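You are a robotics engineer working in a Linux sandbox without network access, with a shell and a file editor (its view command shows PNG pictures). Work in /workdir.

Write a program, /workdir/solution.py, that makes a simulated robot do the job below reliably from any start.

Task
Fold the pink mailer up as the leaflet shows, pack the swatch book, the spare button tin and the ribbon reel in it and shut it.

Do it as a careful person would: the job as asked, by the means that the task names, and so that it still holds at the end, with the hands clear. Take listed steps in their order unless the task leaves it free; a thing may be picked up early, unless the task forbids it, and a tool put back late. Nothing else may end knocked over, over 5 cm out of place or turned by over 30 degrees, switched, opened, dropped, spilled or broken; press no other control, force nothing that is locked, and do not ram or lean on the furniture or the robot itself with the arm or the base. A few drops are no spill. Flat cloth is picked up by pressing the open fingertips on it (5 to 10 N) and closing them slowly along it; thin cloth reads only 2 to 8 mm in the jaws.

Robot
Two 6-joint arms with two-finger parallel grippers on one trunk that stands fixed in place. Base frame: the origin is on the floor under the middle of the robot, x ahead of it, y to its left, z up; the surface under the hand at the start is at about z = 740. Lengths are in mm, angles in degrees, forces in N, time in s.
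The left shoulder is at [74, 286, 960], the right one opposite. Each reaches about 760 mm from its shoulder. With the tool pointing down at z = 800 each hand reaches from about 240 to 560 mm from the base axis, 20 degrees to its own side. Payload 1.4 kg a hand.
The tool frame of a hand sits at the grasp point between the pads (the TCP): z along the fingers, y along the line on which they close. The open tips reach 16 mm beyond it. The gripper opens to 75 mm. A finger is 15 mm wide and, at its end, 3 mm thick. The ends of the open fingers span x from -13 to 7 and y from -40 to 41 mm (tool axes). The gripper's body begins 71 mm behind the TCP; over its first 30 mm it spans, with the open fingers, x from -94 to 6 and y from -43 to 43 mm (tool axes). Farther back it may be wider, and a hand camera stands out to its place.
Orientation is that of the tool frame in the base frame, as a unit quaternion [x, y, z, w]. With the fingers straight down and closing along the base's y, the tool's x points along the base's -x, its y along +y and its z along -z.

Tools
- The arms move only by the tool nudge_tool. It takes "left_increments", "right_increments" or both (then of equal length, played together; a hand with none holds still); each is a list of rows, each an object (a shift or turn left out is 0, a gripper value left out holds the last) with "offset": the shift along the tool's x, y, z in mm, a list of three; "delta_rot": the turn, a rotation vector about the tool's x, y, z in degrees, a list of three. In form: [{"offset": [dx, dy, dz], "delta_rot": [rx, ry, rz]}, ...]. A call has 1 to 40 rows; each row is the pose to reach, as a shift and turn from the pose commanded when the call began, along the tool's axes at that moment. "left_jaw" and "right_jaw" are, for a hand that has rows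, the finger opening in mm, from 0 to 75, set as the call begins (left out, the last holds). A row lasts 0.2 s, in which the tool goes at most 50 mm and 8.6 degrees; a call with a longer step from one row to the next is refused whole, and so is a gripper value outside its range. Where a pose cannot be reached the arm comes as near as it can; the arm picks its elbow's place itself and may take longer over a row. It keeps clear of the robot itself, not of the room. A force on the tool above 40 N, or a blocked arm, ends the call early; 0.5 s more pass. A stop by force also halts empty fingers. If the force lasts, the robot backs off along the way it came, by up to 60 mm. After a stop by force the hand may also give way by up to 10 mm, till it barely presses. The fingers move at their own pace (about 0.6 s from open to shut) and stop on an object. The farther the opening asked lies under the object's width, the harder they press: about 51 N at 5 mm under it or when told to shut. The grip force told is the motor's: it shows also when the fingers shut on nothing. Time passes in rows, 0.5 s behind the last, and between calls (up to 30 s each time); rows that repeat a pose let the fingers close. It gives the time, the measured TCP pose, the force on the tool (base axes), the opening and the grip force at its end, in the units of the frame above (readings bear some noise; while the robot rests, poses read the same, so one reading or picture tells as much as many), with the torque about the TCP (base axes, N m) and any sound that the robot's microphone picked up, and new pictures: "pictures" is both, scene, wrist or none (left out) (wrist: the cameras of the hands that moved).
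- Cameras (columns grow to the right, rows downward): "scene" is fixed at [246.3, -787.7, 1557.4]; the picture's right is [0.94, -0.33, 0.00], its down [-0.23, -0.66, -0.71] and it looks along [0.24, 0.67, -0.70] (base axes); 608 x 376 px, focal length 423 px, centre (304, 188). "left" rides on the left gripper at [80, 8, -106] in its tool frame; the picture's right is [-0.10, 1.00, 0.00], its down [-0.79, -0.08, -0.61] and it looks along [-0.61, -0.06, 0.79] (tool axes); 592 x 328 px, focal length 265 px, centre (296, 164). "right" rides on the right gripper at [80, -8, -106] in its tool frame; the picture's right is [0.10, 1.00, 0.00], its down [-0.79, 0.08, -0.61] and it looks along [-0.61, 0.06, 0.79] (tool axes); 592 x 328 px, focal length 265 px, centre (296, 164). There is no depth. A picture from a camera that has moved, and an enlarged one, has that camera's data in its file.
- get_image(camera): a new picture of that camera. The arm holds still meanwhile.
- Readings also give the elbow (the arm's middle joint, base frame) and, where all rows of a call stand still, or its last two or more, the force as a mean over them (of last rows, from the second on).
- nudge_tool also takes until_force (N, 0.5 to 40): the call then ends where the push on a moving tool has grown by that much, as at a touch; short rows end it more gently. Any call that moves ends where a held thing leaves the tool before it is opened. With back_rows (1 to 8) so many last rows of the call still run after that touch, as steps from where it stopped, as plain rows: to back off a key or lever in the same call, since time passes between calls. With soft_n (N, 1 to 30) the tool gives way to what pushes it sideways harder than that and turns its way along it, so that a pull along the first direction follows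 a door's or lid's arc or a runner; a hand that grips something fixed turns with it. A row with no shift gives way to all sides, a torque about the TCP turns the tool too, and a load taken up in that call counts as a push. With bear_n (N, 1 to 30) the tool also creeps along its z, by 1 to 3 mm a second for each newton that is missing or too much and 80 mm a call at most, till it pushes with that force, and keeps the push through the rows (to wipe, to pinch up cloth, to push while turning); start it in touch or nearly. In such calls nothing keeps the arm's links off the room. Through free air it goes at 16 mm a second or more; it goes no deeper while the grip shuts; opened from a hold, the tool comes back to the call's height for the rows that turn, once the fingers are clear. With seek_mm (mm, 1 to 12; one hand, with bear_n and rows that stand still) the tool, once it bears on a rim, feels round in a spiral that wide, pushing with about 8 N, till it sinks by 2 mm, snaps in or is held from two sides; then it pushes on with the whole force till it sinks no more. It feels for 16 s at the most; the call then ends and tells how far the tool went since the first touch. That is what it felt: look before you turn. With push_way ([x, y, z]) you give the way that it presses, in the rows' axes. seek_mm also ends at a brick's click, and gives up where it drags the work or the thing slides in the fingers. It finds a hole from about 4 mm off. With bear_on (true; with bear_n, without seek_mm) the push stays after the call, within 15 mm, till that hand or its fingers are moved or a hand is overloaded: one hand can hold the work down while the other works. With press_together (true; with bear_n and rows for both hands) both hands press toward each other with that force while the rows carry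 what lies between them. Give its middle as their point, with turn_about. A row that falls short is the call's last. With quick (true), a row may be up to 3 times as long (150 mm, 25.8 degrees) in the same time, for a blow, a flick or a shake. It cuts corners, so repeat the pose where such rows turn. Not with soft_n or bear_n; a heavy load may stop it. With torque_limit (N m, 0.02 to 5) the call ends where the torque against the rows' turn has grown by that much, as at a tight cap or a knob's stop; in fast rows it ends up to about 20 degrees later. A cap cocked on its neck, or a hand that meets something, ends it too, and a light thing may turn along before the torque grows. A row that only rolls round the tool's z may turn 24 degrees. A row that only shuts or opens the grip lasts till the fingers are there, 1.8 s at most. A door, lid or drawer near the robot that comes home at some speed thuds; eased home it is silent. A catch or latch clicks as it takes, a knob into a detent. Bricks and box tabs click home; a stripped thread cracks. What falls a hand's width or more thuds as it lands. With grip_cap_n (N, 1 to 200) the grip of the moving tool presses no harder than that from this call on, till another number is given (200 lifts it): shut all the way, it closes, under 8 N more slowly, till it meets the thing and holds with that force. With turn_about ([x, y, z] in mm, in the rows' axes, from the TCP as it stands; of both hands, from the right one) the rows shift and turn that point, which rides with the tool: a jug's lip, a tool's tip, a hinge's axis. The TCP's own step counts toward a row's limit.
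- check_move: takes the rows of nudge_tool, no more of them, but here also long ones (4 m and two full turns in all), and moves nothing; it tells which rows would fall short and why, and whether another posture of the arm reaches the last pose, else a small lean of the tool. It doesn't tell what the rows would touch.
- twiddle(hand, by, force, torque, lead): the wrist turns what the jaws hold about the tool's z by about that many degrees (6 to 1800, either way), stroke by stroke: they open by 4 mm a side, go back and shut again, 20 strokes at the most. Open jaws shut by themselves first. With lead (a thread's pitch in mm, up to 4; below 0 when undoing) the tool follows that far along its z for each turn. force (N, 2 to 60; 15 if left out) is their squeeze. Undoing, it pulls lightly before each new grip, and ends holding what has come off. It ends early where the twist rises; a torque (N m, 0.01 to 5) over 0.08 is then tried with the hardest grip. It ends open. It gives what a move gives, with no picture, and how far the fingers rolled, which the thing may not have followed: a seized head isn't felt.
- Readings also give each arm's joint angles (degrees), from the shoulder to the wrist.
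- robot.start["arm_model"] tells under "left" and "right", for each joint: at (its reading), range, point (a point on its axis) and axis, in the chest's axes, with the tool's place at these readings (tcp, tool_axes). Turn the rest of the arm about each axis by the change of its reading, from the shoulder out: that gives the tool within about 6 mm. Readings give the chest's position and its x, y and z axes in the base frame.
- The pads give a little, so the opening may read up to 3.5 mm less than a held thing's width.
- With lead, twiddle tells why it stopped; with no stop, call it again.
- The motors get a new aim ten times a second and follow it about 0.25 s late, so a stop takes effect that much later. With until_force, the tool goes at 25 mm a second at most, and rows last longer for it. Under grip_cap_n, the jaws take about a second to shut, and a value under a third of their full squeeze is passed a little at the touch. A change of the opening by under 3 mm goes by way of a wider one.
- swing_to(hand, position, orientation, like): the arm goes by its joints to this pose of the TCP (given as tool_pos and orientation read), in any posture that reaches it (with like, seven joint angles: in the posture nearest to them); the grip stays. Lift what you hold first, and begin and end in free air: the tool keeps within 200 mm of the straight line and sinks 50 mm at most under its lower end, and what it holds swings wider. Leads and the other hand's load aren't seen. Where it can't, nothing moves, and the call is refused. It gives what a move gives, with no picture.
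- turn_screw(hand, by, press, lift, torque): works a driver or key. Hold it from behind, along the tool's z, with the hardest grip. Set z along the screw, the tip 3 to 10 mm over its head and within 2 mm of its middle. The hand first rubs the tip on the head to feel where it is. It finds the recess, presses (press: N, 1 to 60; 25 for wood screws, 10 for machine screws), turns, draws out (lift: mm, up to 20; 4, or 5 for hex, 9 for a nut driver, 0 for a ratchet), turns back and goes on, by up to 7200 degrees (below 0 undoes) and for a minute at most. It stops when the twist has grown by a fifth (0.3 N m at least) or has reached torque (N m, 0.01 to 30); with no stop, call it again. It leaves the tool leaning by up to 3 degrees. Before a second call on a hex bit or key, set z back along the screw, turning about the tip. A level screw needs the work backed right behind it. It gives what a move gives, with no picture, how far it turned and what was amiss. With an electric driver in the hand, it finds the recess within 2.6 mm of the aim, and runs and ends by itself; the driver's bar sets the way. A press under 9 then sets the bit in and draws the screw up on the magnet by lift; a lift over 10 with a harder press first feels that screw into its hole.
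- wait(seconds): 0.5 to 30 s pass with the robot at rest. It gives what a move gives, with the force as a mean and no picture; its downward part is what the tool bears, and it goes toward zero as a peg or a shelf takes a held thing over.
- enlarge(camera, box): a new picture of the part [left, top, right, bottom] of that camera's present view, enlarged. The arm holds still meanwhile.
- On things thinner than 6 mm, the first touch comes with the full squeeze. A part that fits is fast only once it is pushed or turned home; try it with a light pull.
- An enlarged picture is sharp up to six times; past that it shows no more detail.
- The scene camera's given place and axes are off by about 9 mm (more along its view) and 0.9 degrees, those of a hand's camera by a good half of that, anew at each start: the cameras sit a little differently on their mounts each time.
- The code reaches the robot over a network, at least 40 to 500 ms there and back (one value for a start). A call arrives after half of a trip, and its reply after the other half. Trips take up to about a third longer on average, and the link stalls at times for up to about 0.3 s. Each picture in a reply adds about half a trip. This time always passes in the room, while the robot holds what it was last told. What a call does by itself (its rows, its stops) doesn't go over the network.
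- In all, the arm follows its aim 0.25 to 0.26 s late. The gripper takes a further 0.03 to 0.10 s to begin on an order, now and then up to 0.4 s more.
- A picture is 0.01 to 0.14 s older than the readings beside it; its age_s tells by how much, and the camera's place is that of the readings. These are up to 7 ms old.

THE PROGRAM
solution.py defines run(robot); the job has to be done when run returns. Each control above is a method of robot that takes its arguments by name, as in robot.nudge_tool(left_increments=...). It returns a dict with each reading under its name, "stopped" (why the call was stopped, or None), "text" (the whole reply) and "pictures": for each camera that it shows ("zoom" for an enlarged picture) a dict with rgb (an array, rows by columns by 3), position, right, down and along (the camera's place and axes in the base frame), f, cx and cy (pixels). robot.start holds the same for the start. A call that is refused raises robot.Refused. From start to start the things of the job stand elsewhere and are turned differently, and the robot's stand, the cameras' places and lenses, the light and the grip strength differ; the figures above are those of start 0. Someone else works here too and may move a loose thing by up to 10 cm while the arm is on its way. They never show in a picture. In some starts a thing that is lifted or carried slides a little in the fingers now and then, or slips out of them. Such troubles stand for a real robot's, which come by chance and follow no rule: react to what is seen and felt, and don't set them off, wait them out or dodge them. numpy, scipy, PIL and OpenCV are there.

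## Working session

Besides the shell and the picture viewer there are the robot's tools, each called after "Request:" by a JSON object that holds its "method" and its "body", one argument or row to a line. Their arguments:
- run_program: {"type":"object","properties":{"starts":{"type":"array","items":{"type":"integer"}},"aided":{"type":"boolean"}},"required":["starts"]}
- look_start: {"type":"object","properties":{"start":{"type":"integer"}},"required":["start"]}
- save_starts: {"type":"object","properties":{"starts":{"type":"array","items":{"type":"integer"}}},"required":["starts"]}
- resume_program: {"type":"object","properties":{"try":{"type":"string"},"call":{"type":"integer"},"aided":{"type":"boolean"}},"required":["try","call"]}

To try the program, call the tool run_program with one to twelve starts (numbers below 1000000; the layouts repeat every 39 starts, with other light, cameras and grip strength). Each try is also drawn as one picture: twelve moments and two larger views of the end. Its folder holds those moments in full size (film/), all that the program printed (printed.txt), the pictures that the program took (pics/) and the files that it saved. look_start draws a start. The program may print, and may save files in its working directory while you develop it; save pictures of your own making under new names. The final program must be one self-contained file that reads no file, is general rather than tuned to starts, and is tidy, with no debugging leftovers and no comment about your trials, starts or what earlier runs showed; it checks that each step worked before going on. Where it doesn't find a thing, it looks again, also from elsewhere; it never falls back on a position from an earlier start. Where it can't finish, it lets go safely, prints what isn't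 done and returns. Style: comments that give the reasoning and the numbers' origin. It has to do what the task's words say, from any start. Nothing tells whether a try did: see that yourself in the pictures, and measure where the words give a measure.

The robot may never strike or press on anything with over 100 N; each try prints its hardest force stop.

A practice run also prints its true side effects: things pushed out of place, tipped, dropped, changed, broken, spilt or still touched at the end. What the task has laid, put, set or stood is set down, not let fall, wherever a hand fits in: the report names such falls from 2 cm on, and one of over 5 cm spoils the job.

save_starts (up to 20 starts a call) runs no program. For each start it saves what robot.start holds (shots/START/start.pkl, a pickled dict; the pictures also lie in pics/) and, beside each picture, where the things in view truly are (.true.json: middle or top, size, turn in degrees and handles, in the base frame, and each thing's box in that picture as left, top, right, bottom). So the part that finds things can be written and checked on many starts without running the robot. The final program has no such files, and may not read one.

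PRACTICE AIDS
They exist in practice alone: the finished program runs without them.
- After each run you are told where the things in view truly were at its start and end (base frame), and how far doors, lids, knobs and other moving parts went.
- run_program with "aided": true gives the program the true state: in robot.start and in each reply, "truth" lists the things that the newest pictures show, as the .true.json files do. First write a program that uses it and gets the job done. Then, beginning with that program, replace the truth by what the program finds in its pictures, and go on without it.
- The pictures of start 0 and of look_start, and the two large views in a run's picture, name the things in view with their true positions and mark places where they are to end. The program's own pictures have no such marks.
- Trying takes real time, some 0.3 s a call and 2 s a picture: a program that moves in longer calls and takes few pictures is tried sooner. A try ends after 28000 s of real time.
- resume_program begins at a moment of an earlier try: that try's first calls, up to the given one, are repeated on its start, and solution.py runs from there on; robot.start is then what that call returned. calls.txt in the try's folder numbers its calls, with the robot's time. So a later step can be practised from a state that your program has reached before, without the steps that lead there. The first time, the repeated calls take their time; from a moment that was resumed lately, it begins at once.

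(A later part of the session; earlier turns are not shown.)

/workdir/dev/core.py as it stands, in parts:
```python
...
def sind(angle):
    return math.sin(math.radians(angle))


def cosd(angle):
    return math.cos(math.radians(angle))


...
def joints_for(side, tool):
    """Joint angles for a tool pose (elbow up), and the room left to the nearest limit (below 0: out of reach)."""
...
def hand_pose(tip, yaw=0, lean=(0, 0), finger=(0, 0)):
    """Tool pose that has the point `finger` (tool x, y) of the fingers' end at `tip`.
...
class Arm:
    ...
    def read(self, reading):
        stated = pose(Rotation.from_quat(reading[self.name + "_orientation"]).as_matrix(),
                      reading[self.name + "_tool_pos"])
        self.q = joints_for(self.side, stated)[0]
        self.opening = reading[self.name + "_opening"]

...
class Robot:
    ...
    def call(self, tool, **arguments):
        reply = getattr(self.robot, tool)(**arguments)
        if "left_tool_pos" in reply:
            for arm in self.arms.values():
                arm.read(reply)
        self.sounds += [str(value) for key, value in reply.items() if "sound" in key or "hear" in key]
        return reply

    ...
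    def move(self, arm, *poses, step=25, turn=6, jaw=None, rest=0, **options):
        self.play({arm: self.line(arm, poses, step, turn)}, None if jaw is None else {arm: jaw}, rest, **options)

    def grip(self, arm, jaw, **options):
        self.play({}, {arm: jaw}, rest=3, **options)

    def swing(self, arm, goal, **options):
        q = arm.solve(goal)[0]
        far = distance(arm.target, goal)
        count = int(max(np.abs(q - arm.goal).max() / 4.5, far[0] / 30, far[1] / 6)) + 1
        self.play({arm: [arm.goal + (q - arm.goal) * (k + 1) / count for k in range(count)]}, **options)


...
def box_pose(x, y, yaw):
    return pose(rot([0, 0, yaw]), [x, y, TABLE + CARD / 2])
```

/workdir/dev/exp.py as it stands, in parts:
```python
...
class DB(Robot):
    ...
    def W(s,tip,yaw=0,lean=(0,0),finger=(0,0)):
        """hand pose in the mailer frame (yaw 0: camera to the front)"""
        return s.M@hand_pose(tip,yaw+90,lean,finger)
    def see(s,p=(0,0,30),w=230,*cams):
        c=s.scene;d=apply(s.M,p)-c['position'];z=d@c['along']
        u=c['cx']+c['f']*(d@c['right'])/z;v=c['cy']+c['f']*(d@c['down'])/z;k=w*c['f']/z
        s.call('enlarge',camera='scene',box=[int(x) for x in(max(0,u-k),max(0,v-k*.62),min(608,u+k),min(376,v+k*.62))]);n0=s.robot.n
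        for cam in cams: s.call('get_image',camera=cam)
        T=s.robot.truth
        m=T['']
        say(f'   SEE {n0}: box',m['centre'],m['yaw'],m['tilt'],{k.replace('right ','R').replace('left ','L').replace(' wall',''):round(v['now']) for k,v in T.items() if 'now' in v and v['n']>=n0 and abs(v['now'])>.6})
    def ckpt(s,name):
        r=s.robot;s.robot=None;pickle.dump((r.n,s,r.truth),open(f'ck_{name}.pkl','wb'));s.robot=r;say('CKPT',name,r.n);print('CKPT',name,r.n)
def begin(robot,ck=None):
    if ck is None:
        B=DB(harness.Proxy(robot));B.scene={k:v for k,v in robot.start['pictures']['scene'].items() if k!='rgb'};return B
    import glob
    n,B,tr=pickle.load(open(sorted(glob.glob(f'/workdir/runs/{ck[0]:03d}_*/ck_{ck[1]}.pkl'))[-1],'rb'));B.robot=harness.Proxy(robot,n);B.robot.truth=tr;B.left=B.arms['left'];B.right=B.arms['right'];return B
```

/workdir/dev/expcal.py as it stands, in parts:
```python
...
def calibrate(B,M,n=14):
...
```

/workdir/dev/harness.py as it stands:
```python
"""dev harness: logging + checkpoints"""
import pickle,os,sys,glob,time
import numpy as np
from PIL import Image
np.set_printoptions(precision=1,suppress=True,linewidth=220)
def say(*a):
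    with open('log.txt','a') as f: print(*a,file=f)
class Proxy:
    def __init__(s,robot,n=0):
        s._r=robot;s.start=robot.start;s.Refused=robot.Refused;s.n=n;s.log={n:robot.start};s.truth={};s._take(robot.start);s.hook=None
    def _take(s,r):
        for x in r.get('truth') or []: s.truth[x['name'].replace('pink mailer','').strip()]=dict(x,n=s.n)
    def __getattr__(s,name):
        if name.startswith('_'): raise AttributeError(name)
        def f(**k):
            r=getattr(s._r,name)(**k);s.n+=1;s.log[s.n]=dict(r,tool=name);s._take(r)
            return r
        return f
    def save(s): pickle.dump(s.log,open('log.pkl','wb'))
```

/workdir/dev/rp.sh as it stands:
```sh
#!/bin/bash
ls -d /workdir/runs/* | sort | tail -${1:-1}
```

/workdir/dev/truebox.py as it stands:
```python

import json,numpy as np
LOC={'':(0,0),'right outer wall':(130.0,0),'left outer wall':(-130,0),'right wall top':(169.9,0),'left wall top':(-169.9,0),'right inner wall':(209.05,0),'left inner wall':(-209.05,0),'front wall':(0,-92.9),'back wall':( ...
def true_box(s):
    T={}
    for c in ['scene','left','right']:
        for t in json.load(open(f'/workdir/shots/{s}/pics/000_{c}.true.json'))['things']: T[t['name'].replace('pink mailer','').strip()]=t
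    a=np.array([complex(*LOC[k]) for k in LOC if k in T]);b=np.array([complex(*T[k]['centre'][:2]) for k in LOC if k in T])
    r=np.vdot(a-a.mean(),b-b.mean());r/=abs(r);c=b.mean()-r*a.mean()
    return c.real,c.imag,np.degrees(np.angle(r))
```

View /workdir/start0/pics/000_scene.png

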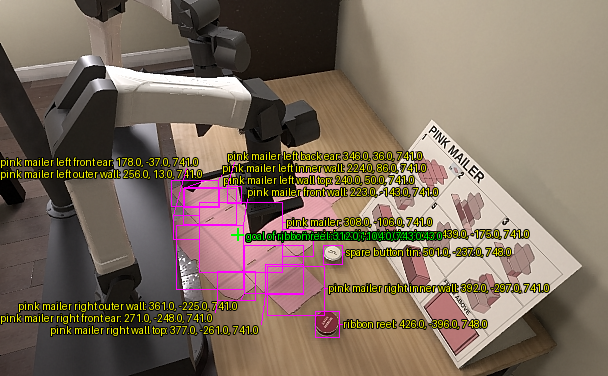

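```bash
cd /workdir; cat > solution.py <<'E'
import sys
sys.path.insert(0,'/workdir/dev')
from exp import *
def run(robot):
    B=begin(robot,(9,'cal'))
    try: go(B)
    finally: B.robot.save()
def go(B):
    L,R=B.left,B.right;W=B.W
    B.grip(L,60);B.grip(R,30)
    B.swing(L,W((-55,0,80),-70,(-15,5)))
    B.move(L,W((-55,0,5),-70,(-15,5)));B.move(L,W((-55,0,-10),-70,(-15,5)),step=8)
    B.see((0,0,0),230)
    B.move(L,W((-55,60,-10),-70,(-15,5)),step=8)
    B.see((0,0,0),230)
    B.move(L,W((-55,60,40),-70,(-15,5)),step=8)
    B.see((0,0,0),230)
    m=B.robot.truth['']
    say(m)
    B.ckpt('drag')
E
grep -n "centre\|yaw" -m6 shots/15/pics/000_scene.true.json | head; python3 -c "
import json
for t in json.load(open('/workdir/shots/15/pics/000_left.true.json'))['things']: print(t)
" | head -8
```

```text
1:{"time_s": 0.0, "things": [{"name": "pink mailer", "centre": [359.0, 21.0, 741.0], "size": [186.0, 113.0, 3.0], "yaw": -78.0, "tilt": 0, "foot_top_z": [740.0, 743.0], "box": [219, 172, 298, 219]}, {"name": "swatch book", "centre": [436.0, 341.0, 748.0], "size": [85.0, 52.0, 16.0], "yaw": -110.0, "tilt": 0, "foot_top_z": [740.0, 756.0], "box": [260, 126, 286, 144]}, {"name": "pink mailer inside", "top": [363.0, 22.0, 743.0], "size": [142.0, 86.0], "yaw": -78.0}, {"name": "spare button tin", "centre": [519.0, -206.0, 748.0], "size": [46.0, 46.0, 16.0], "yaw": 67.0, "tilt": 0, "foot_top_z": [740.0, 756.0], "box": [347, 230, 373, 251]}, {"name": "ribbon reel", "centre": [386.0, -317.0, 748.0], "size": [48.0, 48.0, 16.0], "yaw": 162.0, "tilt": 0, "foot_top_z": [740.0, 756.0], "box": [279, 274, 311, 302]}, {"name": "pink mailer left wall top", "centre": [325.0, 187.0, 741.0], "moves": "turns", "axis": [0.98, 0.2, 0.0], "pivot": [325.0, 184.0, 741.0], "now": 0.0, "shut_open":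 [90.0, 0.0], "box": [212, 159, 257, 167]}, {"name": "pink mailer left outer wall", "centre": [333.0, 148.0, 741.0], "moves": "turns", "axis": [0.98, 0.2, 0.0], "pivot": [340.0, 112.0, 741.0], "now": -0.0, "shut_open": [90.0, 0.0], "box": [211, 160, 268, 180]}, {"name": "pink mailer left inner wall", "centre": [317.0, 225.0, 741.0], "handles": [[311.0, 253.0, 741.0]], "moves": "turns", "axis": [0.98, 0.2, 0.0], "pivot": [324.0, 190.0, 741.0], "now": 0.0, "shut_open": [90.0, 0.0], "box": [207, 149, 256, 166]}, {"name": "pink mailer left back ear", "centre": [426.0, 152.0, 741.0], "handles": [[418.0, 170.0, 741.0]], "moves": "turns", "axis": [0.98, 0.2, 0.0], "pivot": [433.0, 128.0, 741.0], "now": 0.0, "shut_open": [90.0, 0.0], "box": [263, 160, 297, 172]}, {"name": "pink mailer right front ear", "centre": [293.0, -111.0, 741.0], "handles": [[301.0, -129.0, 741.0]], "moves": "turns", "axis": [-0.98, -0.2, 0.0], "pivot": [286.0, -86.0, 741.0], "now": -0.0, "shut_open": [90.0, 0.0], "box": [205, 219, 247, 239]}, {"name": "pink mailer left front ear", "centre": [246.0, 115.0, 741.0], "handles": [[246.0, 134.0, 741.0]], "moves": "turns", "axis": [0.98, 0.2, 0.0], "pivot": [249.0, 90.0, 741.0], "now": -0.0, "shut_open": [90.0, 0.0], "box": [186, 172, 218, 186]}, {"name": "pink mailer right outer wall", "centre": [386.0, -107.0, 741.0], "moves": "turns", "axis": [-0.98, -0.2, 0.0], "pivot": [378.0, -71.0, 741.0], "now": -0.0, "shut_open": [90.0, 0.0], "box": [242, 208, 313, 239]}, {"name": "pink mailer right wall top", "centre": [394.0, -146.0, 741.0], "moves": "turns", "axis": [-0.98, -0.2, 0.0], "pivot": [393.0, -142.0, 741.0], "now": 0.0, "shut_open": [90.0, 0.0], "box": [255, 226, 311, 239]}, {"name": "pink mailer left lid wing", "centre": [517.0, 165.0, 741.0], "handles": [[521.0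, 195.0, 741.0]], "moves": "turns", "axis": [0.98, 0.2, 0.0], "pivot": [522.0, 138.0, 741.0], "now": 0.0, "shut_open": [90.0, 0.0], "box": [300, 153, 339, 168]}, {"name": "pink mailer right inner wall", "centre": [402.0, -184.0, 741.0], "handles": [[408.0, -212.0, 741.0]], "moves": "turns", "axis": [-0.98, -0.2, 0.0], "pivot": [394.0, -149.0, 741.0], "now": 0.0, "shut_open": [90.0, 0.0], "box": [256, 227, 326, 261]}, {"name": "pink mailer back wall", "centre": [450.0, 40.0, 741.0], "moves": "turns", "axis": [0.2, -0.98, 0.0], "pivot": [415.0, 32.0, 741.0], "now": -0.0, "shut_open": [90.0, 0.0], "box": [269, 167, 331, 208]}]}
{'name': 'pink mailer', 'centre': [359.0, 21.0, 741.0], 'size': [186.0, 113.0, 3.0], 'yaw': -78.0, 'tilt': 0, 'foot_top_z': [740.0, 743.0], 'box': [66, 0, 257, 137]}
{'name': 'swatch book', 'centre': [436.0, 341.0, 748.0], 'size': [85.0, 52.0, 16.0], 'yaw': -110.0, 'tilt': 0, 'foot_top_z': [740.0, 756.0], 'box': [390, 78, 476, 134]}
{'name': 'pink mailer inside', 'top': [363.0, 22.0, 743.0], 'size': [142.0, 86.0], 'yaw': -78.0}
{'name': 'spare button tin', 'centre': [519.0, -206.0, 748.0], 'size': [46.0, 46.0, 16.0], 'yaw': 67.0, 'tilt': 0, 'foot_top_z': [740.0, 756.0], 'box': [45, 182, 84, 209]}
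{'name': 'ribbon reel', 'centre': [386.0, -317.0, 748.0], 'size': [48.0, 48.0, 16.0], 'yaw': 162.0, 'tilt': 0, 'foot_top_z': [740.0, 756.0]}
{'name': 'pink mailer left wall top', 'centre': [325.0, 187.0, 741.0], 'moves': 'turns', 'axis': [0.98, 0.2, 0.0], 'pivot': [325.0, 184.0, 741.0], 'now': 0.0, 'shut_open': [90.0, 0.0], 'box': [292, 0, 318, 74]}
{'name': 'pink mailer left outer wall', 'centre': [333.0, 148.0, 741.0], 'moves': 'turns', 'axis': [0.98, 0.2, 0.0], 'pivot': [340.0, 112.0, 741.0], 'now': -0.0, 'shut_open': [90.0, 0.0], 'box': [217, 0, 315, 95]}
{'name': 'pink mailer left inner wall', 'centre': [317.0, 225.0, 741.0], 'handles': [[311.0, 253.0, 741.0]], 'moves': 'turns', 'axis': [0.98, 0.2, 0.0], 'pivot': [324.0, 190.0, 741.0], 'now': 0.0, 'shut_open': [90.0, 0.0], 'box': [299, 0, 379, 72]}
```

Request:
{"method": "resume_program", "body": {
  "try": "runs/009_start15",
  "call": 60,
  "aided": true
}}

```text
start 15: the program ran to its end; ended at 178 s after 10 calls; force stops 0; side effects: none; picture: runs/013_start15/film.png
truly, at the start (base frame, mm): pink mailer middle [359.0, 21.0, 741.0], turned -78.0 degrees; swatch book middle [436.0, 341.0, 748.0], turned -110.0 degrees; pink mailer inside top [363.0, 22.0, 743.0], turned -78.0 degrees; spare button tin middle [519.0, -206.0, 748.0], turned 67.0 degrees; ribbon reel middle [386.0, -317.0, 748.0], turned 162.0 degrees; pink mailer left wall top middle [325.0, 187.0, 741.0], turned to 0.0 degrees (shut 90.0, open 0.0); pink mailer left outer wall middle [333.0, 148.0, 741.0], turned to -0.0 degrees (shut 90.0, open 0.0); pink mailer left inner wall middle [317.0, 225.0, 741.0], turned to 0.0 degrees (shut 90.0, open 0.0); pink mailer left back ear middle [426.0, 152.0,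 741.0], turned to 0.0 degrees (shut 90.0, open 0.0); pink mailer right front ear middle [293.0, -111.0, 741.0], turned to -0.0 degrees (shut 90.0, open 0.0); pink mailer left front ear middle [246.0, 115.0, 741.0], turned to -0.0 degrees (shut 90.0, open 0.0); pink mailer right outer wall middle [386.0, -107.0, 741.0], turned to -0.0 degrees (shut 90.0, open 0.0); pink mailer right wall top middle [394.0, -146.0, 741.0], turned to 0.0 degrees (shut 90.0, open 0.0); pink mailer left lid wing middle [517.0, 165.0, 741.0], turned to 0.0 degrees (shut 90.0, open 0.0); pink mailer right inner wall middle [402.0, -184.0, 741.0], turned to 0.0 degrees (shut 90.0, open 0.0); pink mailer back wall middle [450.0, 40.0, 741.0], turned to -0.0 degrees (shut 90.0, open 0.0)
truly, at the end (base frame, mm): pink mailer middle [378.0, 25.0, 741.0], turned -80.0 degrees; swatch book middle [436.0, 341.0, 748.0], turned -110.0 degrees; spare button tin middle [519.0, -206.0, 748.0], turned 67.0 degrees; ribbon reel middle [386.0, -317.0, 748.0], turned 162.0 degrees; pink mailer left back ear middle [449.0, 154.0, 742.0], turned to 0.0 degrees (shut 90.0, open 0.0); pink mailer back wall middle [470.0, 40.0, 742.0], turned to 0.0 degrees (shut 90.0, open 0.0); pink mailer left outer wall middle [356.0, 153.0, 742.0], turned to 0.0 degrees (shut 90.0, open 0.0); pink mailer left wall top middle [350.0, 193.0, 742.0], turned to -0.0 degrees (shut 90.0, open 0.0); pink mailer left front ear middle [268.0, 124.0, 742.0], turned to 0.0 degrees (shut 90.0, open 0.0); pink mailer front wall middle [286.0, 10.0, 742.0], turned to 0.1 degrees (shut 90.0, open 0.0); pink mailer left lid wing middle [541.0, 163.0, 742.0], turned to 0.0 degrees (shut 90.0, open 0.0); pink mailer left inner wall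 middle [343.0, 231.0, 742.0], turned to -0.0 degrees (shut 90.0, open 0.0); pink mailer lid middle [560.0, 56.0, 742.0], turned to -0.0 degrees (shut 90.0, open 0.0); pink mailer right back ear middle [487.0, -73.0, 742.0], turned to 0.0 degrees (shut 90.0, open 0.0); pink mailer right outer wall middle [399.0, -103.0, 742.0], turned to 0.0 degrees (shut 90.0, open 0.0); pink mailer right front ear middle [307.0, -104.0, 742.0], turned to -0.0 degrees (shut 90.0, open 0.0)
truly, parts that move: pink mailer left wall top turns from 90 (shut) to 0 (open) degrees: 0 at the start, 0 to 0 on the way, -0 at the end; pink mailer left outer wall turns from 90 (shut) to 0 (open) degrees: -0 at the start, -0 to -0 on the way, 0 at the end; pink mailer left inner wall turns from 90 (shut) to 0 (open) degrees: 0 at the start, 0 to 0 on the way, -0 at the end; pink mailer left back ear turns from 90 (shut) to 0 (open) degrees: 0 at the start, 0 to 0 on the way, 0 at the end; pink mailer right front ear turns from 90 (shut) to 0 (open) degrees: -0 at the start, -0 to -0 on the way, -0 at the end; pink mailer left front ear turns from 90 (shut) to 0 (open) degrees: -0 at the start, -0 to -0 on the way, 0 at the end; pink mailer right outer wall turns from 90 (shut) to 0 (open) degrees: -0 at the start, -0 to 0.1 on the way, 0 at the end; pink mailer right wall top turns from 90 (shut) to 0 (open) degrees: 0 at the start, 0 to 0 on the way, 0 at the end
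CKPT drag 70
```

```bash
cd /workdir; cat runs/013_start15/log.txt | cut -c1-220
```

```text
[61]  l tip[-398.3   52.3  193.6] off[ 0.6 -1.7 -1.8] F[-0.1  0.1  1.3] Fr[-0.4  0.8  0. ] o59.8 
[62]  r tip[ 434.9 -121.5  193.6] off[0.2 0.1 1.4] F[-0.1  0.2 -0.9] Fr[-1.  -0.6  0.1] o29.7 
[63]  l tip[-56.2   1.   78.9] off[-1.2  1.  -1.1] F[-0.3 -0.2  1. ] Fr[-0.8  0.7  0.6] o59.8 
[64]  l tip[-56.2   1.3   9.2] off[-1.2  1.3  4.2] F[ 0.6 -0.  -2. ] Fr[-1.5 -2.   4.3] o59.8 
[65]  l tip[-56.    0.8   7.7] off[-1.   0.8 17.7] F[ 2.9  0.5 -9.8] Fr[-2.7 -1.6 13.2] o59.8 
   SEE 66: box [359.0, 21.0, 741.0] -78.0 0 {}
[67]  l tip[-55.9  26.5  10.6] off[ -0.9 -33.5  20.6] F[  1.9   4.7 -10.5] Fr[-1.9 -5.   8.5] o59.5 
   SEE 68: box [373.0, 23.0, 741.0] -80.0 0 {}
[69]  l tip[-53.2  55.5  36.9] off[ 1.8 -4.5 -3.1] F[-0.7  0.5  0.4] Fr[-0.7 -0.6 -0.3] o59.8 
   SEE 70: box [378.0, 25.0, 741.0] -80.0 0 {}
{'name': 'pink mailer', 'centre': [378.0, 25.0, 741.0], 'size': [186.0, 113.0, 3.0], 'yaw': -80.0, 'tilt': 0, 'foot_top_z': [740.0, 743.0], 'n': 70}
CKPT drag 70
```

```bash
cd /workdir; python3 - <<'E'
s=open('dev/exp.py').read()
s=s.replace("    def ckpt(s,name):",'''    def trueM(s):
        T=s.robot.truth;n=T['']['n']
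        LOC={'right outer wall':(93.2,0),'left outer wall':(-93.2,0),'front wall':(0,-56.5),'back wall':(0,56.5)}
        a=[0j];b=[complex(*T['']['centre'][:2])];ys=[]
        for k,v in LOC.items():
            if k in T and T[k]['n']==n: a.append(complex(*v));b.append(complex(*T[k]['pivot'][:2]))
        a=np.array(a);b=np.array(b);r=np.vdot(a-a.mean(),b-b.mean())+1e4*np.exp(1j*np.radians(T['']['yaw']));r/=abs(r);c=b.mean()-r*a.mean()
        s.M=box_pose(c.real,c.imag,np.degrees(np.angle(r)));return s.M
    def ckpt(s,name):''')
open('dev/exp.py','w').write(s)
E
cat > solution.py <<'E'
import sys
sys.path.insert(0,'/workdir/dev')
from exp import *
def run(robot):
    B=begin(robot,(13,'drag'))
    try: go(B)
    finally: B.robot.save()
def go(B):
    L,R=B.left,B.right;W=B.W
    B.trueM()
    B.grip(L,0);B.grip(R,30)
    B.swing(L,W((-75,30,80),-70,(-25,5)))
    B.move(L,W((-75,30,5),-70,(-25,5)));B.move(L,W((-75,30,-12),-70,(-25,5)),step=8)
    lean=8
    P=lambda r,z,l=lean:W((45,-56.5-r,z),90,(0,-l),(0,15))
    def tipfor(th):
        # outer finger tip (r,z) for wall angle th
        d=90-lean
        if th<d: return 73*cosd(th)+1.4*sind(th)-12*cosd(d),73*sind(th)-1.4*cosd(th)-12*sind(d)
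        return 61*cosd(th)+1.4*sind(th),61*sind(th)-1.4*cosd(th)
    B.swing(R,P(82,100))
    B.move(R,P(82,20));B.move(R,P(82,-3),step=6)
    B.move(R,P(58,-3),step=3);B.move(R,P(58,14),step=2)
    B.see((0,-60,30),150)
    B.move(R,*[P(*tipfor(t)) for t in(25,35,45)],step=4);B.see((0,-60,30),150)
    B.grip(R,60)
    P=lambda r,z,l=lean:W((45,-56.5-r,z),90,(0,-l),(0,30))
    cur=45
    for top in(45,70,90,110,125,140):
        B.tag=f'to{top}'
        B.move(R,*[P(*tipfor(t)) for t in np.arange(cur,top+1,5)],step=6);B.see((0,-60,30),150)
        cur=max(30,top-75)
        B.move(R,*[P(*tipfor(t)) for t in np.arange(top,cur-1,-5)],step=6);B.see((0,-60,30),150)
        if top==110: B.call('wait',seconds=20);B.see((0,-60,30),150)
E
```

```text
(no output)
```

Request:
{"method": "resume_program", "body": {
  "try": "runs/013_start15",
  "call": 70,
  "aided": true
}}

```text
start 15: the program ran to its end; ended at 290 s after 40 calls; force stops 0; side effects: mailer is still touched; picture: runs/014_start15/film.png
truly, at the start (base frame, mm): pink mailer middle [359.0, 21.0, 741.0], turned -78.0 degrees; swatch book middle [436.0, 341.0, 748.0], turned -110.0 degrees; pink mailer inside top [363.0, 22.0, 743.0], turned -78.0 degrees; spare button tin middle [519.0, -206.0, 748.0], turned 67.0 degrees; ribbon reel middle [386.0, -317.0, 748.0], turned 162.0 degrees; pink mailer left wall top middle [325.0, 187.0, 741.0], turned to 0.0 degrees (shut 90.0, open 0.0); pink mailer left outer wall middle [333.0, 148.0, 741.0], turned to -0.0 degrees (shut 90.0, open 0.0); pink mailer left inner wall middle [317.0, 225.0, 741.0], turned to 0.0 degrees (shut 90.0, open 0.0); pink mailer left back ear middle [426.0, 152.0, 741.0], turned to 0.0 degrees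 (shut 90.0, open 0.0); pink mailer right front ear middle [293.0, -111.0, 741.0], turned to -0.0 degrees (shut 90.0, open 0.0); pink mailer left front ear middle [246.0, 115.0, 741.0], turned to -0.0 degrees (shut 90.0, open 0.0); pink mailer right outer wall middle [386.0, -107.0, 741.0], turned to -0.0 degrees (shut 90.0, open 0.0); pink mailer right wall top middle [394.0, -146.0, 741.0], turned to 0.0 degrees (shut 90.0, open 0.0); pink mailer left lid wing middle [517.0, 165.0, 741.0], turned to 0.0 degrees (shut 90.0, open 0.0); pink mailer right inner wall middle [402.0, -184.0, 741.0], turned to 0.0 degrees (shut 90.0, open 0.0); pink mailer back wall middle [450.0, 40.0, 741.0], turned to -0.0 degrees (shut 90.0, open 0.0)
truly, at the end (base frame, mm): pink mailer middle [380.0, 24.0, 741.0], turned -80.0 degrees; swatch book middle [436.0, 341.0, 748.0], turned -110.0 degrees; pink mailer inside top [384.0, 24.0, 743.0], turned -80.0 degrees; spare button tin middle [519.0, -206.0, 748.0], turned 67.0 degrees; ribbon reel middle [386.0, -317.0, 748.0], turned 162.0 degrees; pink mailer left outer wall middle [357.0, 152.0, 742.0], turned to 0.0 degrees (shut 90.0, open 0.0); pink mailer left back ear middle [449.0, 153.0, 742.0], turned to 0.0 degrees (shut 90.0, open 0.0); pink mailer front wall middle [289.0, 7.0, 742.0], turned to 0.8 degrees (shut 90.0, open 0.0); pink mailer left wall top middle [350.0, 191.0, 742.0], turned to -0.0 degrees (shut 90.0, open 0.0); pink mailer right front ear middle [310.0, -106.0, 742.0], turned to -0.0 degrees (shut 90.0, open 0.0); pink mailer back wall middle [472.0, 40.0, 741.0], turned to 0.0 degrees (shut 90.0, open 0.0); pink mailer right outer wall middle [403.0, -104.0, 742.0], turned to -0.0 degrees (shut 90.0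, open 0.0); pink mailer left front ear middle [269.0, 121.0, 742.0], turned to -0.0 degrees (shut 90.0, open 0.0); pink mailer left inner wall middle [343.0, 229.0, 742.0], turned to -0.0 degrees (shut 90.0, open 0.0); pink mailer left lid wing middle [541.0, 164.0, 742.0], turned to 0.0 degrees (shut 90.0, open 0.0); pink mailer right wall top middle [410.0, -143.0, 742.0], turned to -0.0 degrees (shut 90.0, open 0.0)
truly, parts that move: pink mailer left wall top turns from 90 (shut) to 0 (open) degrees: 0 at the start, 0 to 0 on the way, -0 at the end; pink mailer left outer wall turns from 90 (shut) to 0 (open) degrees: -0 at the start, -0 to -0 on the way, 0 at the end; pink mailer left inner wall turns from 90 (shut) to 0 (open) degrees: 0 at the start, 0 to 0 on the way, -0 at the end; pink mailer left back ear turns from 90 (shut) to 0 (open) degrees: 0 at the start, 0 to 0 on the way, 0 at the end; pink mailer right front ear turns from 90 (shut) to 0 (open) degrees: -0 at the start, -0 to -0 on the way, -0 at the end; pink mailer left front ear turns from 90 (shut) to 0 (open) degrees: -0 at the start, -0 to -0 on the way, -0 at the end; pink mailer right outer wall turns from 90 (shut) to 0 (open) degrees: -0 at the start, -0 to 0.1 on the way, -0 at the end; pink mailer right wall top turns from 90 (shut) to 0 (open) degrees: 0 at the start, 0 to 0 on the way, -0 at the end
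```

```bash
cd /workdir; cat $(dev/rp.sh)/log.txt | cut -c1-200
```

```text
[71]  l tip[-54.6  36.5  37.4] off[ 1.4 -2.5 -2.6] F[-0.3  0.4  0.4] Fr[-0.9 -1.  -0.4] o0.0 
[72]  r tip[ 441.1 -123.9  194. ] off[1.  0.4 1.7] F[-0.3  0.2 -1.2] Fr[-0.7  0.2  0.1] o29.7 
[73]  l tip[-75.2  28.2  76.8] off[-0.2 -1.8 -3.2] F[-0.3 -0.   1.1] Fr[0.9 2.1 0.5] o0.0 
[74]  l tip[-74.5  30.4   6. ] off[0.5 0.4 1. ] F[ 0.1  0.1 -0. ] Fr[0.8 0.4 0.6] o0.0 
[75]  l tip[-74.2  29.7   3.7] off[ 0.8 -0.3 15.7] F[ 3.1  1.2 -7. ] Fr[-2.6 -2.1  9.1] o0.0 
[76]  r tip[  46.  -124.5  101.3] off[ 1.  -0.8 -0.8] F[0.1 0.  0.2] Fr[0.5 0.7 0.9] o29.7 
[77]  r tip[  44.8 -124.4   23.3] off[-0.2 -0.8  1.2] F[ 0.2  0.4 -1.1] Fr[-0.  -0.7  1.4] o29.7 
[78]  r tip[  45.3 -124.5    2.7] off[ 0.3 -0.9  3.6] F[ 0.2  0.8 -2.5] Fr[ 0.2 -0.4  6.1] o29.7 
[79]  r tip[  45.2 -112.8    2.1] off[  0.2 -13.1   3. ] F[ 0.5  2.8 -3.8] Fr[ 0.1 -1.7  3.8] o30.1 
[80]  r tip[  44.1 -104.2   13. ] off[-0.9 -4.5 -3.1] F[0.3 0.4 1.8] Fr[-0.4 -0.1 -0.5] o29.7 
   SEE 81: box [380.0, 24.0, 741.0] -80.0 0 {'front': 1}
[82]  r tip[ 44.4 -95.2  38. ] off[-0.6 -2.6 -2.8] F[-0.2  0.5  0.8] Fr[-1.  -0.4 -0.8] o29.7 
   SEE 83: box [380.0, 24.0, 741.0] -80.0 0 {'front': 1}
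[84]  r tip[ 43.1 -93.1  40.4] off[-1.9 -0.5 -0.4] F[0.1 0.2 0.5] Fr[ 0.4  0.7 -0.1] o59.8 
[85] to45 r tip[ 43.6 -79.1  43.2] off[-1.4 -1.4  0.2] F[0.1 0.3 0.2] Fr[ 1.3 -1.2  0.5] o59.8 
   SEE 86: box [380.0, 24.0, 741.0] -80.0 0 {'front': 1}
[87] to45 r tip[ 45.5 -89.6  28.3] off[ 0.5 -0.6  0.7] F[0.1 0.4 0.1] Fr[-0.1  0.4  1.4] o59.8 
   SEE 88: box [380.0, 24.0, 741.0] -80.0 0 {'front': 1}
[89] to70 r tip[ 43.7 -52.8  60.8] off[-1.3 -1.4  0.3] F[ 0.1  0.2 -0.1] Fr[ 1.5 -1.4  0.5] o59.8 
   SEE 90: box [380.0, 24.0, 741.0] -80.0 0 {'front': 1}
[91] to70 r tip[ 46.8 -89.4  26.9] off[ 1.8 -0.3 -0.6] F[-0.1 -0.1  0.3] Fr[ 1.8 -0.4 -0.1] o59.8 
   SEE 92: box [380.0, 24.0, 741.0] -80.0 0 {'front': 1}
[93] to90 r tip[ 44.1 -29.2  66.3] off[-0.9 -1.   1.1] F[-0.1  0.4 -0.8] Fr[ 0.7 -1.2  0.8] o59.8 
   SEE 94: box [380.0, 24.0, 741.0] -80.0 0 {'front': 1}
[95] to90 r tip[ 46.1 -89.2  28.2] off[ 1.1 -0.1  0.7] F[ 0.1 -0.1  0.2] Fr[ 0.9 -0.3  1.2] o59.8 
   SEE 96: box [380.0, 24.0, 741.0] -80.0 0 {'front': 1}
[97] to110 r tip[ 45.3 -12.4  65.7] off[ 0.3 -5.2  3.8] F[-0.1  1.2 -2.3] Fr[ 2.7 -4.3  2.5] o59.8 
   SEE 98: box [380.0, 24.0, 741.0] -80.0 0 {'front': 1}
[99] to110 r tip[ 45.5 -85.6  33.3] off[0.5 0.1 0.3] F[ 0.   0.2 -0.2] Fr[ 0.1 -0.6  1. ] o59.8 
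   SEE 100: box [380.0, 24.0, 741.0] -80.0 0 {'front': 1}
   SEE 102: box [380.0, 24.0, 741.0] -80.0 0 {'front': 1}
[103] to125 r tip[46.2 -8.7 67.6] off[  1.2 -15.8  12.7] F[ 0.2  3.4 -6.8] Fr[ 2.9 -7.3  6. ] o59.5 
   SEE 104: box [380.0, 24.0, 741.0] -80.0 0 {'front': 1}
[105] to125 r tip[ 46.8 -75.   44.4] off[ 1.8 -1.9 -3. ] F[ 0.1 -0.1  1.6] Fr[-0.8  0.3 -0.3] o59.8 
   SEE 106: box [380.0, 24.0, 741.0] -80.0 0 {'front': 1}
[107] to140 r tip[45.7 -4.9 67.5] off[  0.7 -23.9  23. ] F[  0.5   5.5 -10.9] Fr[  5.4 -11.9  10.5] o59.1 
   SEE 108: box [380.0, 24.0, 741.0] -80.0 0 {'front': 1}
[109] to140 r tip[ 46.8 -58.7  55.1] off[ 1.8 -1.4 -2.8] F[-0.   0.1  1.1] Fr[-1.3  0.8 -0.5] o59.8 
   SEE 110: box [380.0, 24.0, 741.0] -80.0 0 {'front': 1}
```

```bash
cd /workdir; cat > dev/layouts.py <<'E'
import json,sys,numpy as np
from truebox import true_box
def items(s):
    T={}
    for c in ['scene','left','right']:
        for t in json.load(open(f'/workdir/shots/{s}/pics/000_{c}.true.json'))['things']: T[t['name']]=t
    return {k.split()[-1]:(*T[k]['centre'][:2],T[k]['yaw']) for k in('swatch book','spare button tin','ribbon reel') if k in T}
if __name__=='__main__':
  for s in range(39):
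    I=items(s);print(s,*[int(round(v)) for v in true_box(s)],'|',*[f"{k[0]}{int(v[0])},{int(v[1])}"+(f",{int(v[2])}" if k=='book' else '') for k,v in I.items()])
E
cd dev; python3 layouts.py
```

```text
0 308 -106 -66 | b437,315,-179 t501,-237 r426,-396
1 345 -17 -91 | b463,406,6 t465,-368 r474,-256
2 360 117 -78 | b403,454,-42 t284,-92 r473,-288
3 366 -72 -28 | b286,309,80 t520,-279 r334,-289
4 354 -69 -75 | b309,319,-56 t376,-366 r568,-219
5 462 91 -11 | b350,376,20 t583,-149 r510,-219
6 420 -69 -56 | b352,321,-46 t318,-422 r492,-421
7 518 87 9 | b339,550,-156 t488,-276 r400,-218
8 455 207 -9 | b315,510,5 t479,-171 r503,-343
9 285 12 -100 | b472,306,27 t467,-245 r328,-317
10 477 13 -158 | b334,255,78 t377,-386 r344,-183
11 421 38 -71 | b475,311,-41 t312,-234 r398,-268
12 407 86 -61 | b347,465,-83 t417,-173 r287,-219
13 397 -66 -79 | b392,347,140 t330,-305 r568,-297
14 400 16 -104 | b383,391,45 t329,-287 r558,-221
15 359 21 -78 | b436,341,-110 t519,-206 r386,-317
16 399 109 -14 | b300,452,52 t408,-145 r335,-71
17 442 132 -78 | b348,433,154 t393,-122 r376,-256
18 332 -60 -53 | b290,272,-103 t240,-338 r409,-421
19 451 152 -51 | b427,470,175 t423,-271 r437,-350
20 321 1 -88 | b516,305,72 t236,-213 r472,-276
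21 401 76 -114 | b378,419,96 t334,-435 r378,-239
22 480 119 -67 | b265,307,-130 t409,-236 r486,-363
23 403 -35 -67 | b444,338,4 t296,-288 r414,-282
24 439 136 -174 | b332,355,-39 t335,-294 r574,-188
25 449 128 166 | b321,336,129 t258,-246 r243,-145
26 421 25 -100 | b326,299,-29 t329,-436 r519,-372
27 394 -29 -65 | b390,272,88 t323,-272 r536,-369
28 415 -72 -78 | b305,291,-41 t347,-296 r547,-382
29 305 -90 -99 | b300,247,-90 t368,-366 r525,-336
30 460 18 -42 | b356,301,-101 t385,-255 r491,-324
31 384 109 -61 | b445,527,-136 t329,-224 r424,-225
32 468 211 -12 | b341,574,33 t546,-160 r323,-21
33 383 31 -82 | b352,351,-55 t433,-304 r561,-203
34 443 79 -168 | b327,409,166 t304,-221 r383,-239
35 366 128 -72 | b508,424,176 t504,-158 r373,-211
36 411 67 -89 | b556,295,-53 t301,-125 r342,-296
37 390 -27 -120 | b412,349,24 t496,-347 r340,-332
38 373 97 -159 | b419,321,165 t370,-286 r528,-265
```

```bash
cd /workdir; cat > solution.py <<'E'
import sys
sys.path.insert(0,'/workdir/dev')
from exp import *
from expcal import calibrate
from truebox import true_box
def run(robot):
    B=begin(robot)
    try:
        B.M=box_pose(*true_box(16));calibrate(B,B.M);B.ckpt('cal');go(B)
    finally: B.robot.save()
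def go(B):
    L,R=B.left,B.right;W=B.W
    B.grip(L,0);B.grip(R,30)
    B.swing(L,W((-55,40,80),-60,(0,25)))
    B.move(L,W((-55,40,5),-60,(0,25)));B.move(L,W((-55,40,-8),-60,(0,25)),step=8)
    lean=30
    P=lambda r,z,l=lean:W((45,-56.5-r,z),-90,(0,-l),(0,-15))
    def tipfor(th):
        d=90-lean
        if th<d: return 73*cosd(th)+1.4*sind(th)-12*cosd(d),73*sind(th)-1.4*cosd(th)-12*sind(d)
        return 61*cosd(th)+1.4*sind(th),61*sind(th)-1.4*cosd(th)
    B.swing(R,P(82,100))
    B.move(R,P(82,20));B.move(R,P(82,-3),step=6)
    B.move(R,P(54,-3),step=3);B.move(R,P(56,14),step=2)
    B.see((0,-60,30),150)
    B.move(R,*[P(*tipfor(t)) for t in(25,35,45)],step=4);B.see((0,-60,30),150)
    B.grip(R,60)
    P=lambda r,z,l=lean:W((45,-56.5-r,z),-90,(0,-l),(0,-30))
    cur=45
    for top in(45,70,90,110,125,140):
        B.tag=f'to{top}'
        B.move(R,*[P(*tipfor(t)) for t in np.arange(cur,top+1,5)],step=6);B.see((0,-60,30),150)
        cur=max(30,top-75)
        B.move(R,*[P(*tipfor(t)) for t in np.arange(top,cur-1,-5)],step=6);B.see((0,-60,30),150)
        if top==110: B.call('wait',seconds=20);B.see((0,-60,30),150)
E
cat > /tmp/t.py <<'E'
import sys;sys.path.insert(0,'/workdir/dev')
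from core import *
from truebox import true_box
M=box_pose(*true_box(16))
W=lambda tip,yaw=0,lean=(0,0),finger=(0,0):M@hand_pose(tip,yaw+90,lean,finger)
for y in (-120,-90,-60,0,60,90): print(y,joints_for(1,W((-55,40,5),y,(0,25)))[1],[round(joints_for(-1,W((45,yy,z),y,(0,-30),(0,-15)))[1]) for yy,z in((-140,0),(-60,60),(0,40))])
E
python3 /tmp/t.py
```

```text
-120 56.59131612676414 [47, 39, 34]
-90 55.66174112324792 [65, 60, 44]
-60 56.1850754201306 [66, 59, 40]
0 38.756183344483475 [63, 64, 50]
60 -24.164169654224622 [21, 28, 32]
90 -58.516452972661625 [-12, -4, 0]
```

Request:
{"method": "run_program", "body": {
  "starts": [16],
  "aided": true
}}

```text
start 16: the program ran to its end; ended at 241 s after 100 calls; force stops 0; side effects: mailer is still touched; picture: runs/015_start16/film.png
truly, at the start (base frame, mm): pink mailer middle [399.0, 109.0, 741.0], turned -14.0 degrees; swatch book middle [300.0, 452.0, 748.0], turned 52.0 degrees; pink mailer inside top [400.0, 113.0, 743.0], turned -14.0 degrees; spare button tin middle [408.0, -145.0, 748.0], turned -2.0 degrees; ribbon reel middle [335.0, -71.0, 748.0], turned -163.0 degrees; pink mailer left front ear middle [264.0, 49.0, 741.0], turned to -0.0 degrees (shut 90.0, open 0.0); pink mailer front wall middle [376.0, 19.0, 741.0], turned to 0.0 degrees (shut 90.0, open 0.0); pink mailer left back ear middle [309.0, 226.0, 741.0], turned to 0.0 degrees (shut 90.0, open 0.0); pink mailer left lid wing middle [338.0, 314.0, 741.0], turned to 0.0 degrees (shut 90.0, open 0.0); pink mailer left outer wall middle [273.0, 141.0, 741.0], turned to -0.0 degrees (shut 90.0, open 0.0); pink mailer left wall top middle [234.0, 151.0, 741.0], turned to 0.0 degrees (shut 90.0, open 0.0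); pink mailer back wall middle [421.0, 200.0, 741.0], turned to -0.0 degrees (shut 90.0, open 0.0); pink mailer left inner wall middle [196.0, 161.0, 741.0], turned to 0.0 degrees (shut 90.0, open 0.0); pink mailer lid middle [444.0, 288.0, 741.0], turned to -0.0 degrees (shut 90.0, open 0.0); pink mailer right front ear middle [488.0, -8.0, 741.0], turned to -0.0 degrees (shut 90.0, open 0.0); pink mailer tuck flap middle [465.0, 373.0, 741.0], turned to -0.0 degrees (shut 90.0, open 0.0)
truly, at the end (base frame, mm): pink mailer middle [401.0, 109.0, 741.0], turned -12.0 degrees; swatch book middle [300.0, 452.0, 748.0], turned 52.0 degrees; pink mailer inside top [402.0, 113.0, 743.0], turned -12.0 degrees; spare button tin middle [408.0, -145.0, 748.0], turned -2.0 degrees; ribbon reel middle [335.0, -71.0, 748.0], turned -163.0 degrees; pink mailer back wall middle [420.0, 200.0, 741.0], turned to 0.0 degrees (shut 90.0, open 0.0); pink mailer left back ear middle [307.0, 222.0, 741.0], turned to 0.0 degrees (shut 90.0, open 0.0); pink mailer front wall middle [382.0, 18.0, 742.0], turned to -0.0 degrees (shut 90.0, open 0.0); pink mailer left outer wall middle [274.0, 136.0, 741.0], turned to 0.0 degrees (shut 90.0, open 0.0); pink mailer right front ear middle [495.0, -4.0, 742.0], turned to -0.0 degrees (shut 90.0, open 0.0); pink mailer left wall top middle [235.0, 144.0, 742.0], turned to -0.0 degrees (shut 90.0, open 0.0); pink mailer right outer wall middle [528.0, 83.0, 742.0], turned to 0.0 degrees (shut 90.0, open 0.0); pink mailer left lid wing middle [332.0, 311.0, 741.0], turned to 0.0 degrees (shut 90.0, open 0.0); pink mailer lid middle [439.0, 290.0, 742.0], turned to -0.0 degrees (shut 90.0, open 0.0); pink mailer left front ear middle [270.0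, 43.0, 741.0], turned to 0.0 degrees (shut 90.0, open 0.0); pink mailer left inner wall middle [196.0, 152.0, 742.0], turned to -0.0 degrees (shut 90.0, open 0.0)
truly, parts that move: pink mailer left front ear turns from 90 (shut) to 0 (open) degrees: -0 at the start, -0 to -0 on the way, 0 at the end; pink mailer front wall turns from 90 (shut) to 0 (open) degrees: 0 at the start, 0 to 0 on the way, -0 at the end; pink mailer left back ear turns from 90 (shut) to 0 (open) degrees: 0 at the start, 0 to 0 on the way, 0 at the end; pink mailer left lid wing turns from 90 (shut) to 0 (open) degrees: 0 at the start, 0 to 0 on the way, 0 at the end; pink mailer left outer wall turns from 90 (shut) to 0 (open) degrees: -0 at the start, -0 to -0 on the way, 0 at the end; pink mailer left wall top turns from 90 (shut) to 0 (open) degrees: 0 at the start, 0 to 0 on the way, -0 at the end; pink mailer back wall turns from 90 (shut) to 0 (open) degrees: -0 at the start, -0 to -0 on the way, 0 at the end; pink mailer left inner wall turns from 90 (shut) to 0 (open) degrees: 0 at the start, 0 to 0 on the way, -0 at the end
CKPT cal 60
```

```bash
cd /workdir; grep -A100 CKPT $(dev/rp.sh)/log.txt | cut -c1-200
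```

```text
CKPT cal 60
[61]  l tip[-146.7  292.3  191.4] off[-0.6 -2.3 -1.2] F[-0.1  0.2  1.1] Fr[ 0.1 -0.7 -0.8] o0.0 
[62]  r tip[  62.2 -531.5  196.7] off[-2.  -0.5 -0.1] F[0.4 0.2 0.1] Fr[ 0.6  0.8 -0.8] o30.0 
[63]  l tip[-55.2  42.2  80.6] off[-0.2  2.2  0.6] F[ 0.2 -0.4 -0.4] Fr[1. 1. 0.] o0.0 
[64]  l tip[-55.2  42.    6.5] off[-0.2  2.   1.5] F[ 0.1 -0.4 -0.3] Fr[0.2 0.  0.9] o0.0 
[65]  l tip[-54.8  40.8   3.5] off[ 0.2  0.8 11.5] F[ 0.8 -1.4 -3.1] Fr[-0.4  2.9  6.7] o0.0 
[66]  r tip[  46.1 -126.7  106.4] off[ 1.1 -1.2 -1.1] F[0.1 0.  0.2] Fr[-0.1 -1.1 -0.3] o30.0 
[67]  r tip[  45.8 -127.5   26.9] off[ 0.8 -2.  -0.6] F[ 0.1  0.3 -0.2] Fr[-1.1 -0.7  0.6] o30.0 
[68]  r tip[  45.7 -127.1    7.9] off[ 0.7 -1.6  3.4] F[ 0.2  0.9 -0.8] Fr[-0.1 -2.5  4.5] o30.0 
[69]  r tip[  49.4 -110.3    7.9] off[  4.4 -12.8   3.4] F[-0.3  5.4 -3.6] Fr[-0.  -4.9  4.7] o30.1 
[70]  r tip[  47.6 -105.8   16.9] off[ 2.6 -6.2 -4.6] F[-0.6  1.8 -0.5] Fr[0.  0.6 0.4] o30.0 
   SEE 71: box [401.0, 111.0, 741.0] -12.0 0 {}
[72]  r tip[ 45.3 -91.8  43.5] off[ 0.3 -1.7 -4.2] F[-0.1 -0.7  0.6] Fr[-0.  -0.2 -0.3] o30.0 
   SEE 73: box [401.0, 111.0, 741.0] -12.0 0 {}
[74]  r tip[ 45.9 -91.5  44.4] off[ 0.9 -1.4 -3.4] F[-0.1 -0.6  1.1] Fr[ 0.5 -0.8  0.1] o60.0 
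[75] to45 r tip[ 45.8 -77.9  55. ] off[ 0.8 -0.8 -0.3] F[-0.2 -0.7  0.5] Fr[-0.3 -1.9 -0.7] o60.0 
   SEE 76: box [401.0, 110.0, 741.0] -12.0 0 {}
[77] to45 r tip[ 43.4 -88.8  40.2] off[-1.6 -0.4  0.3] F[-0.1 -0.1  0.3] Fr[0.2 0.6 1. ] o60.0 
   SEE 78: box [401.0, 110.0, 741.0] -12.0 0 {}
[79] to70 r tip[ 46.7 -52.   74.5] off[1.7 0.7 2.7] F[ 0.   0.  -0.3] Fr[-0.9 -0.9 -0.3] o60.0 
   SEE 80: box [401.0, 110.0, 741.0] -12.0 0 {}
[81] to70 r tip[ 42.5 -90.3  36.6] off[-2.5 -1.8 -3.3] F[-0.2 -0.5  0.8] Fr[ 0.5  0.  -0.7] o60.0 
   SEE 82: box [401.0, 110.0, 741.0] -12.0 0 {}
[83] to90 r tip[ 45.5 -31.6  78.7] off[0.5 0.3 2.7] F[-0.1 -0.6  0.6] Fr[-1.5 -1.1  0.2] o60.0 
   SEE 84: box [401.0, 110.0, 741.0] -12.0 0 {}
[85] to90 r tip[ 42.1 -88.5  37.8] off[-2.9 -0.1 -2.1] F[-0.1 -1.   1.4] Fr[-0.2 -0.   1.1] o60.0 
   SEE 86: box [401.0, 110.0, 741.0] -12.0 0 {}
[87] to110 r tip[ 47.5 -11.8  75.6] off[ 2.5 -0.8  2.8] F[-0.2  0.1 -0.2] Fr[-0.5 -0.9  0.3] o60.0 
   SEE 88: box [401.0, 110.0, 741.0] -12.0 0 {}
[89] to110 r tip[ 43.6 -86.4  41.6] off[-1.4 -1.3 -3.7] F[-0.1 -0.1  0.5] Fr[0.4 0.7 0.1] o60.0 
   SEE 90: box [401.0, 110.0, 741.0] -12.0 0 {}
   SEE 92: box [401.0, 109.0, 741.0] -12.0 0 {}
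[93] to125 r tip[45.6  3.1 68.5] off[ 0.6 -0.2  2.7] F[ 0.1 -0.1  0.3] Fr[-1.3 -1.1 -0.5] o60.0 
   SEE 94: box [401.0, 109.0, 741.0] -12.0 0 {}
[95] to125 r tip[ 41.7 -75.   54.6] off[-3.3 -2.5 -5.1] F[0.1 0.1 0.4] Fr[1.4 1.4 0.2] o60.0 
   SEE 96: box [401.0, 109.0, 741.0] -12.0 0 {}
[97] to140 r tip[48.  15.3 58.2] off[ 3.  -0.   2.9] F[-0.   0.6 -0.3] Fr[-0.7 -1.3  0. ] o60.0 
   SEE 98: box [401.0, 109.0, 741.0] -12.0 0 {}
[99] to140 r tip[ 41.4 -58.7  63.2] off[-3.6 -1.2 -6.5] F[ 0.1 -0.7  0.9] Fr[1.5 1.6 0.3] o60.0 
   SEE 100: box [401.0, 109.0, 741.0] -12.0 0 {}
```

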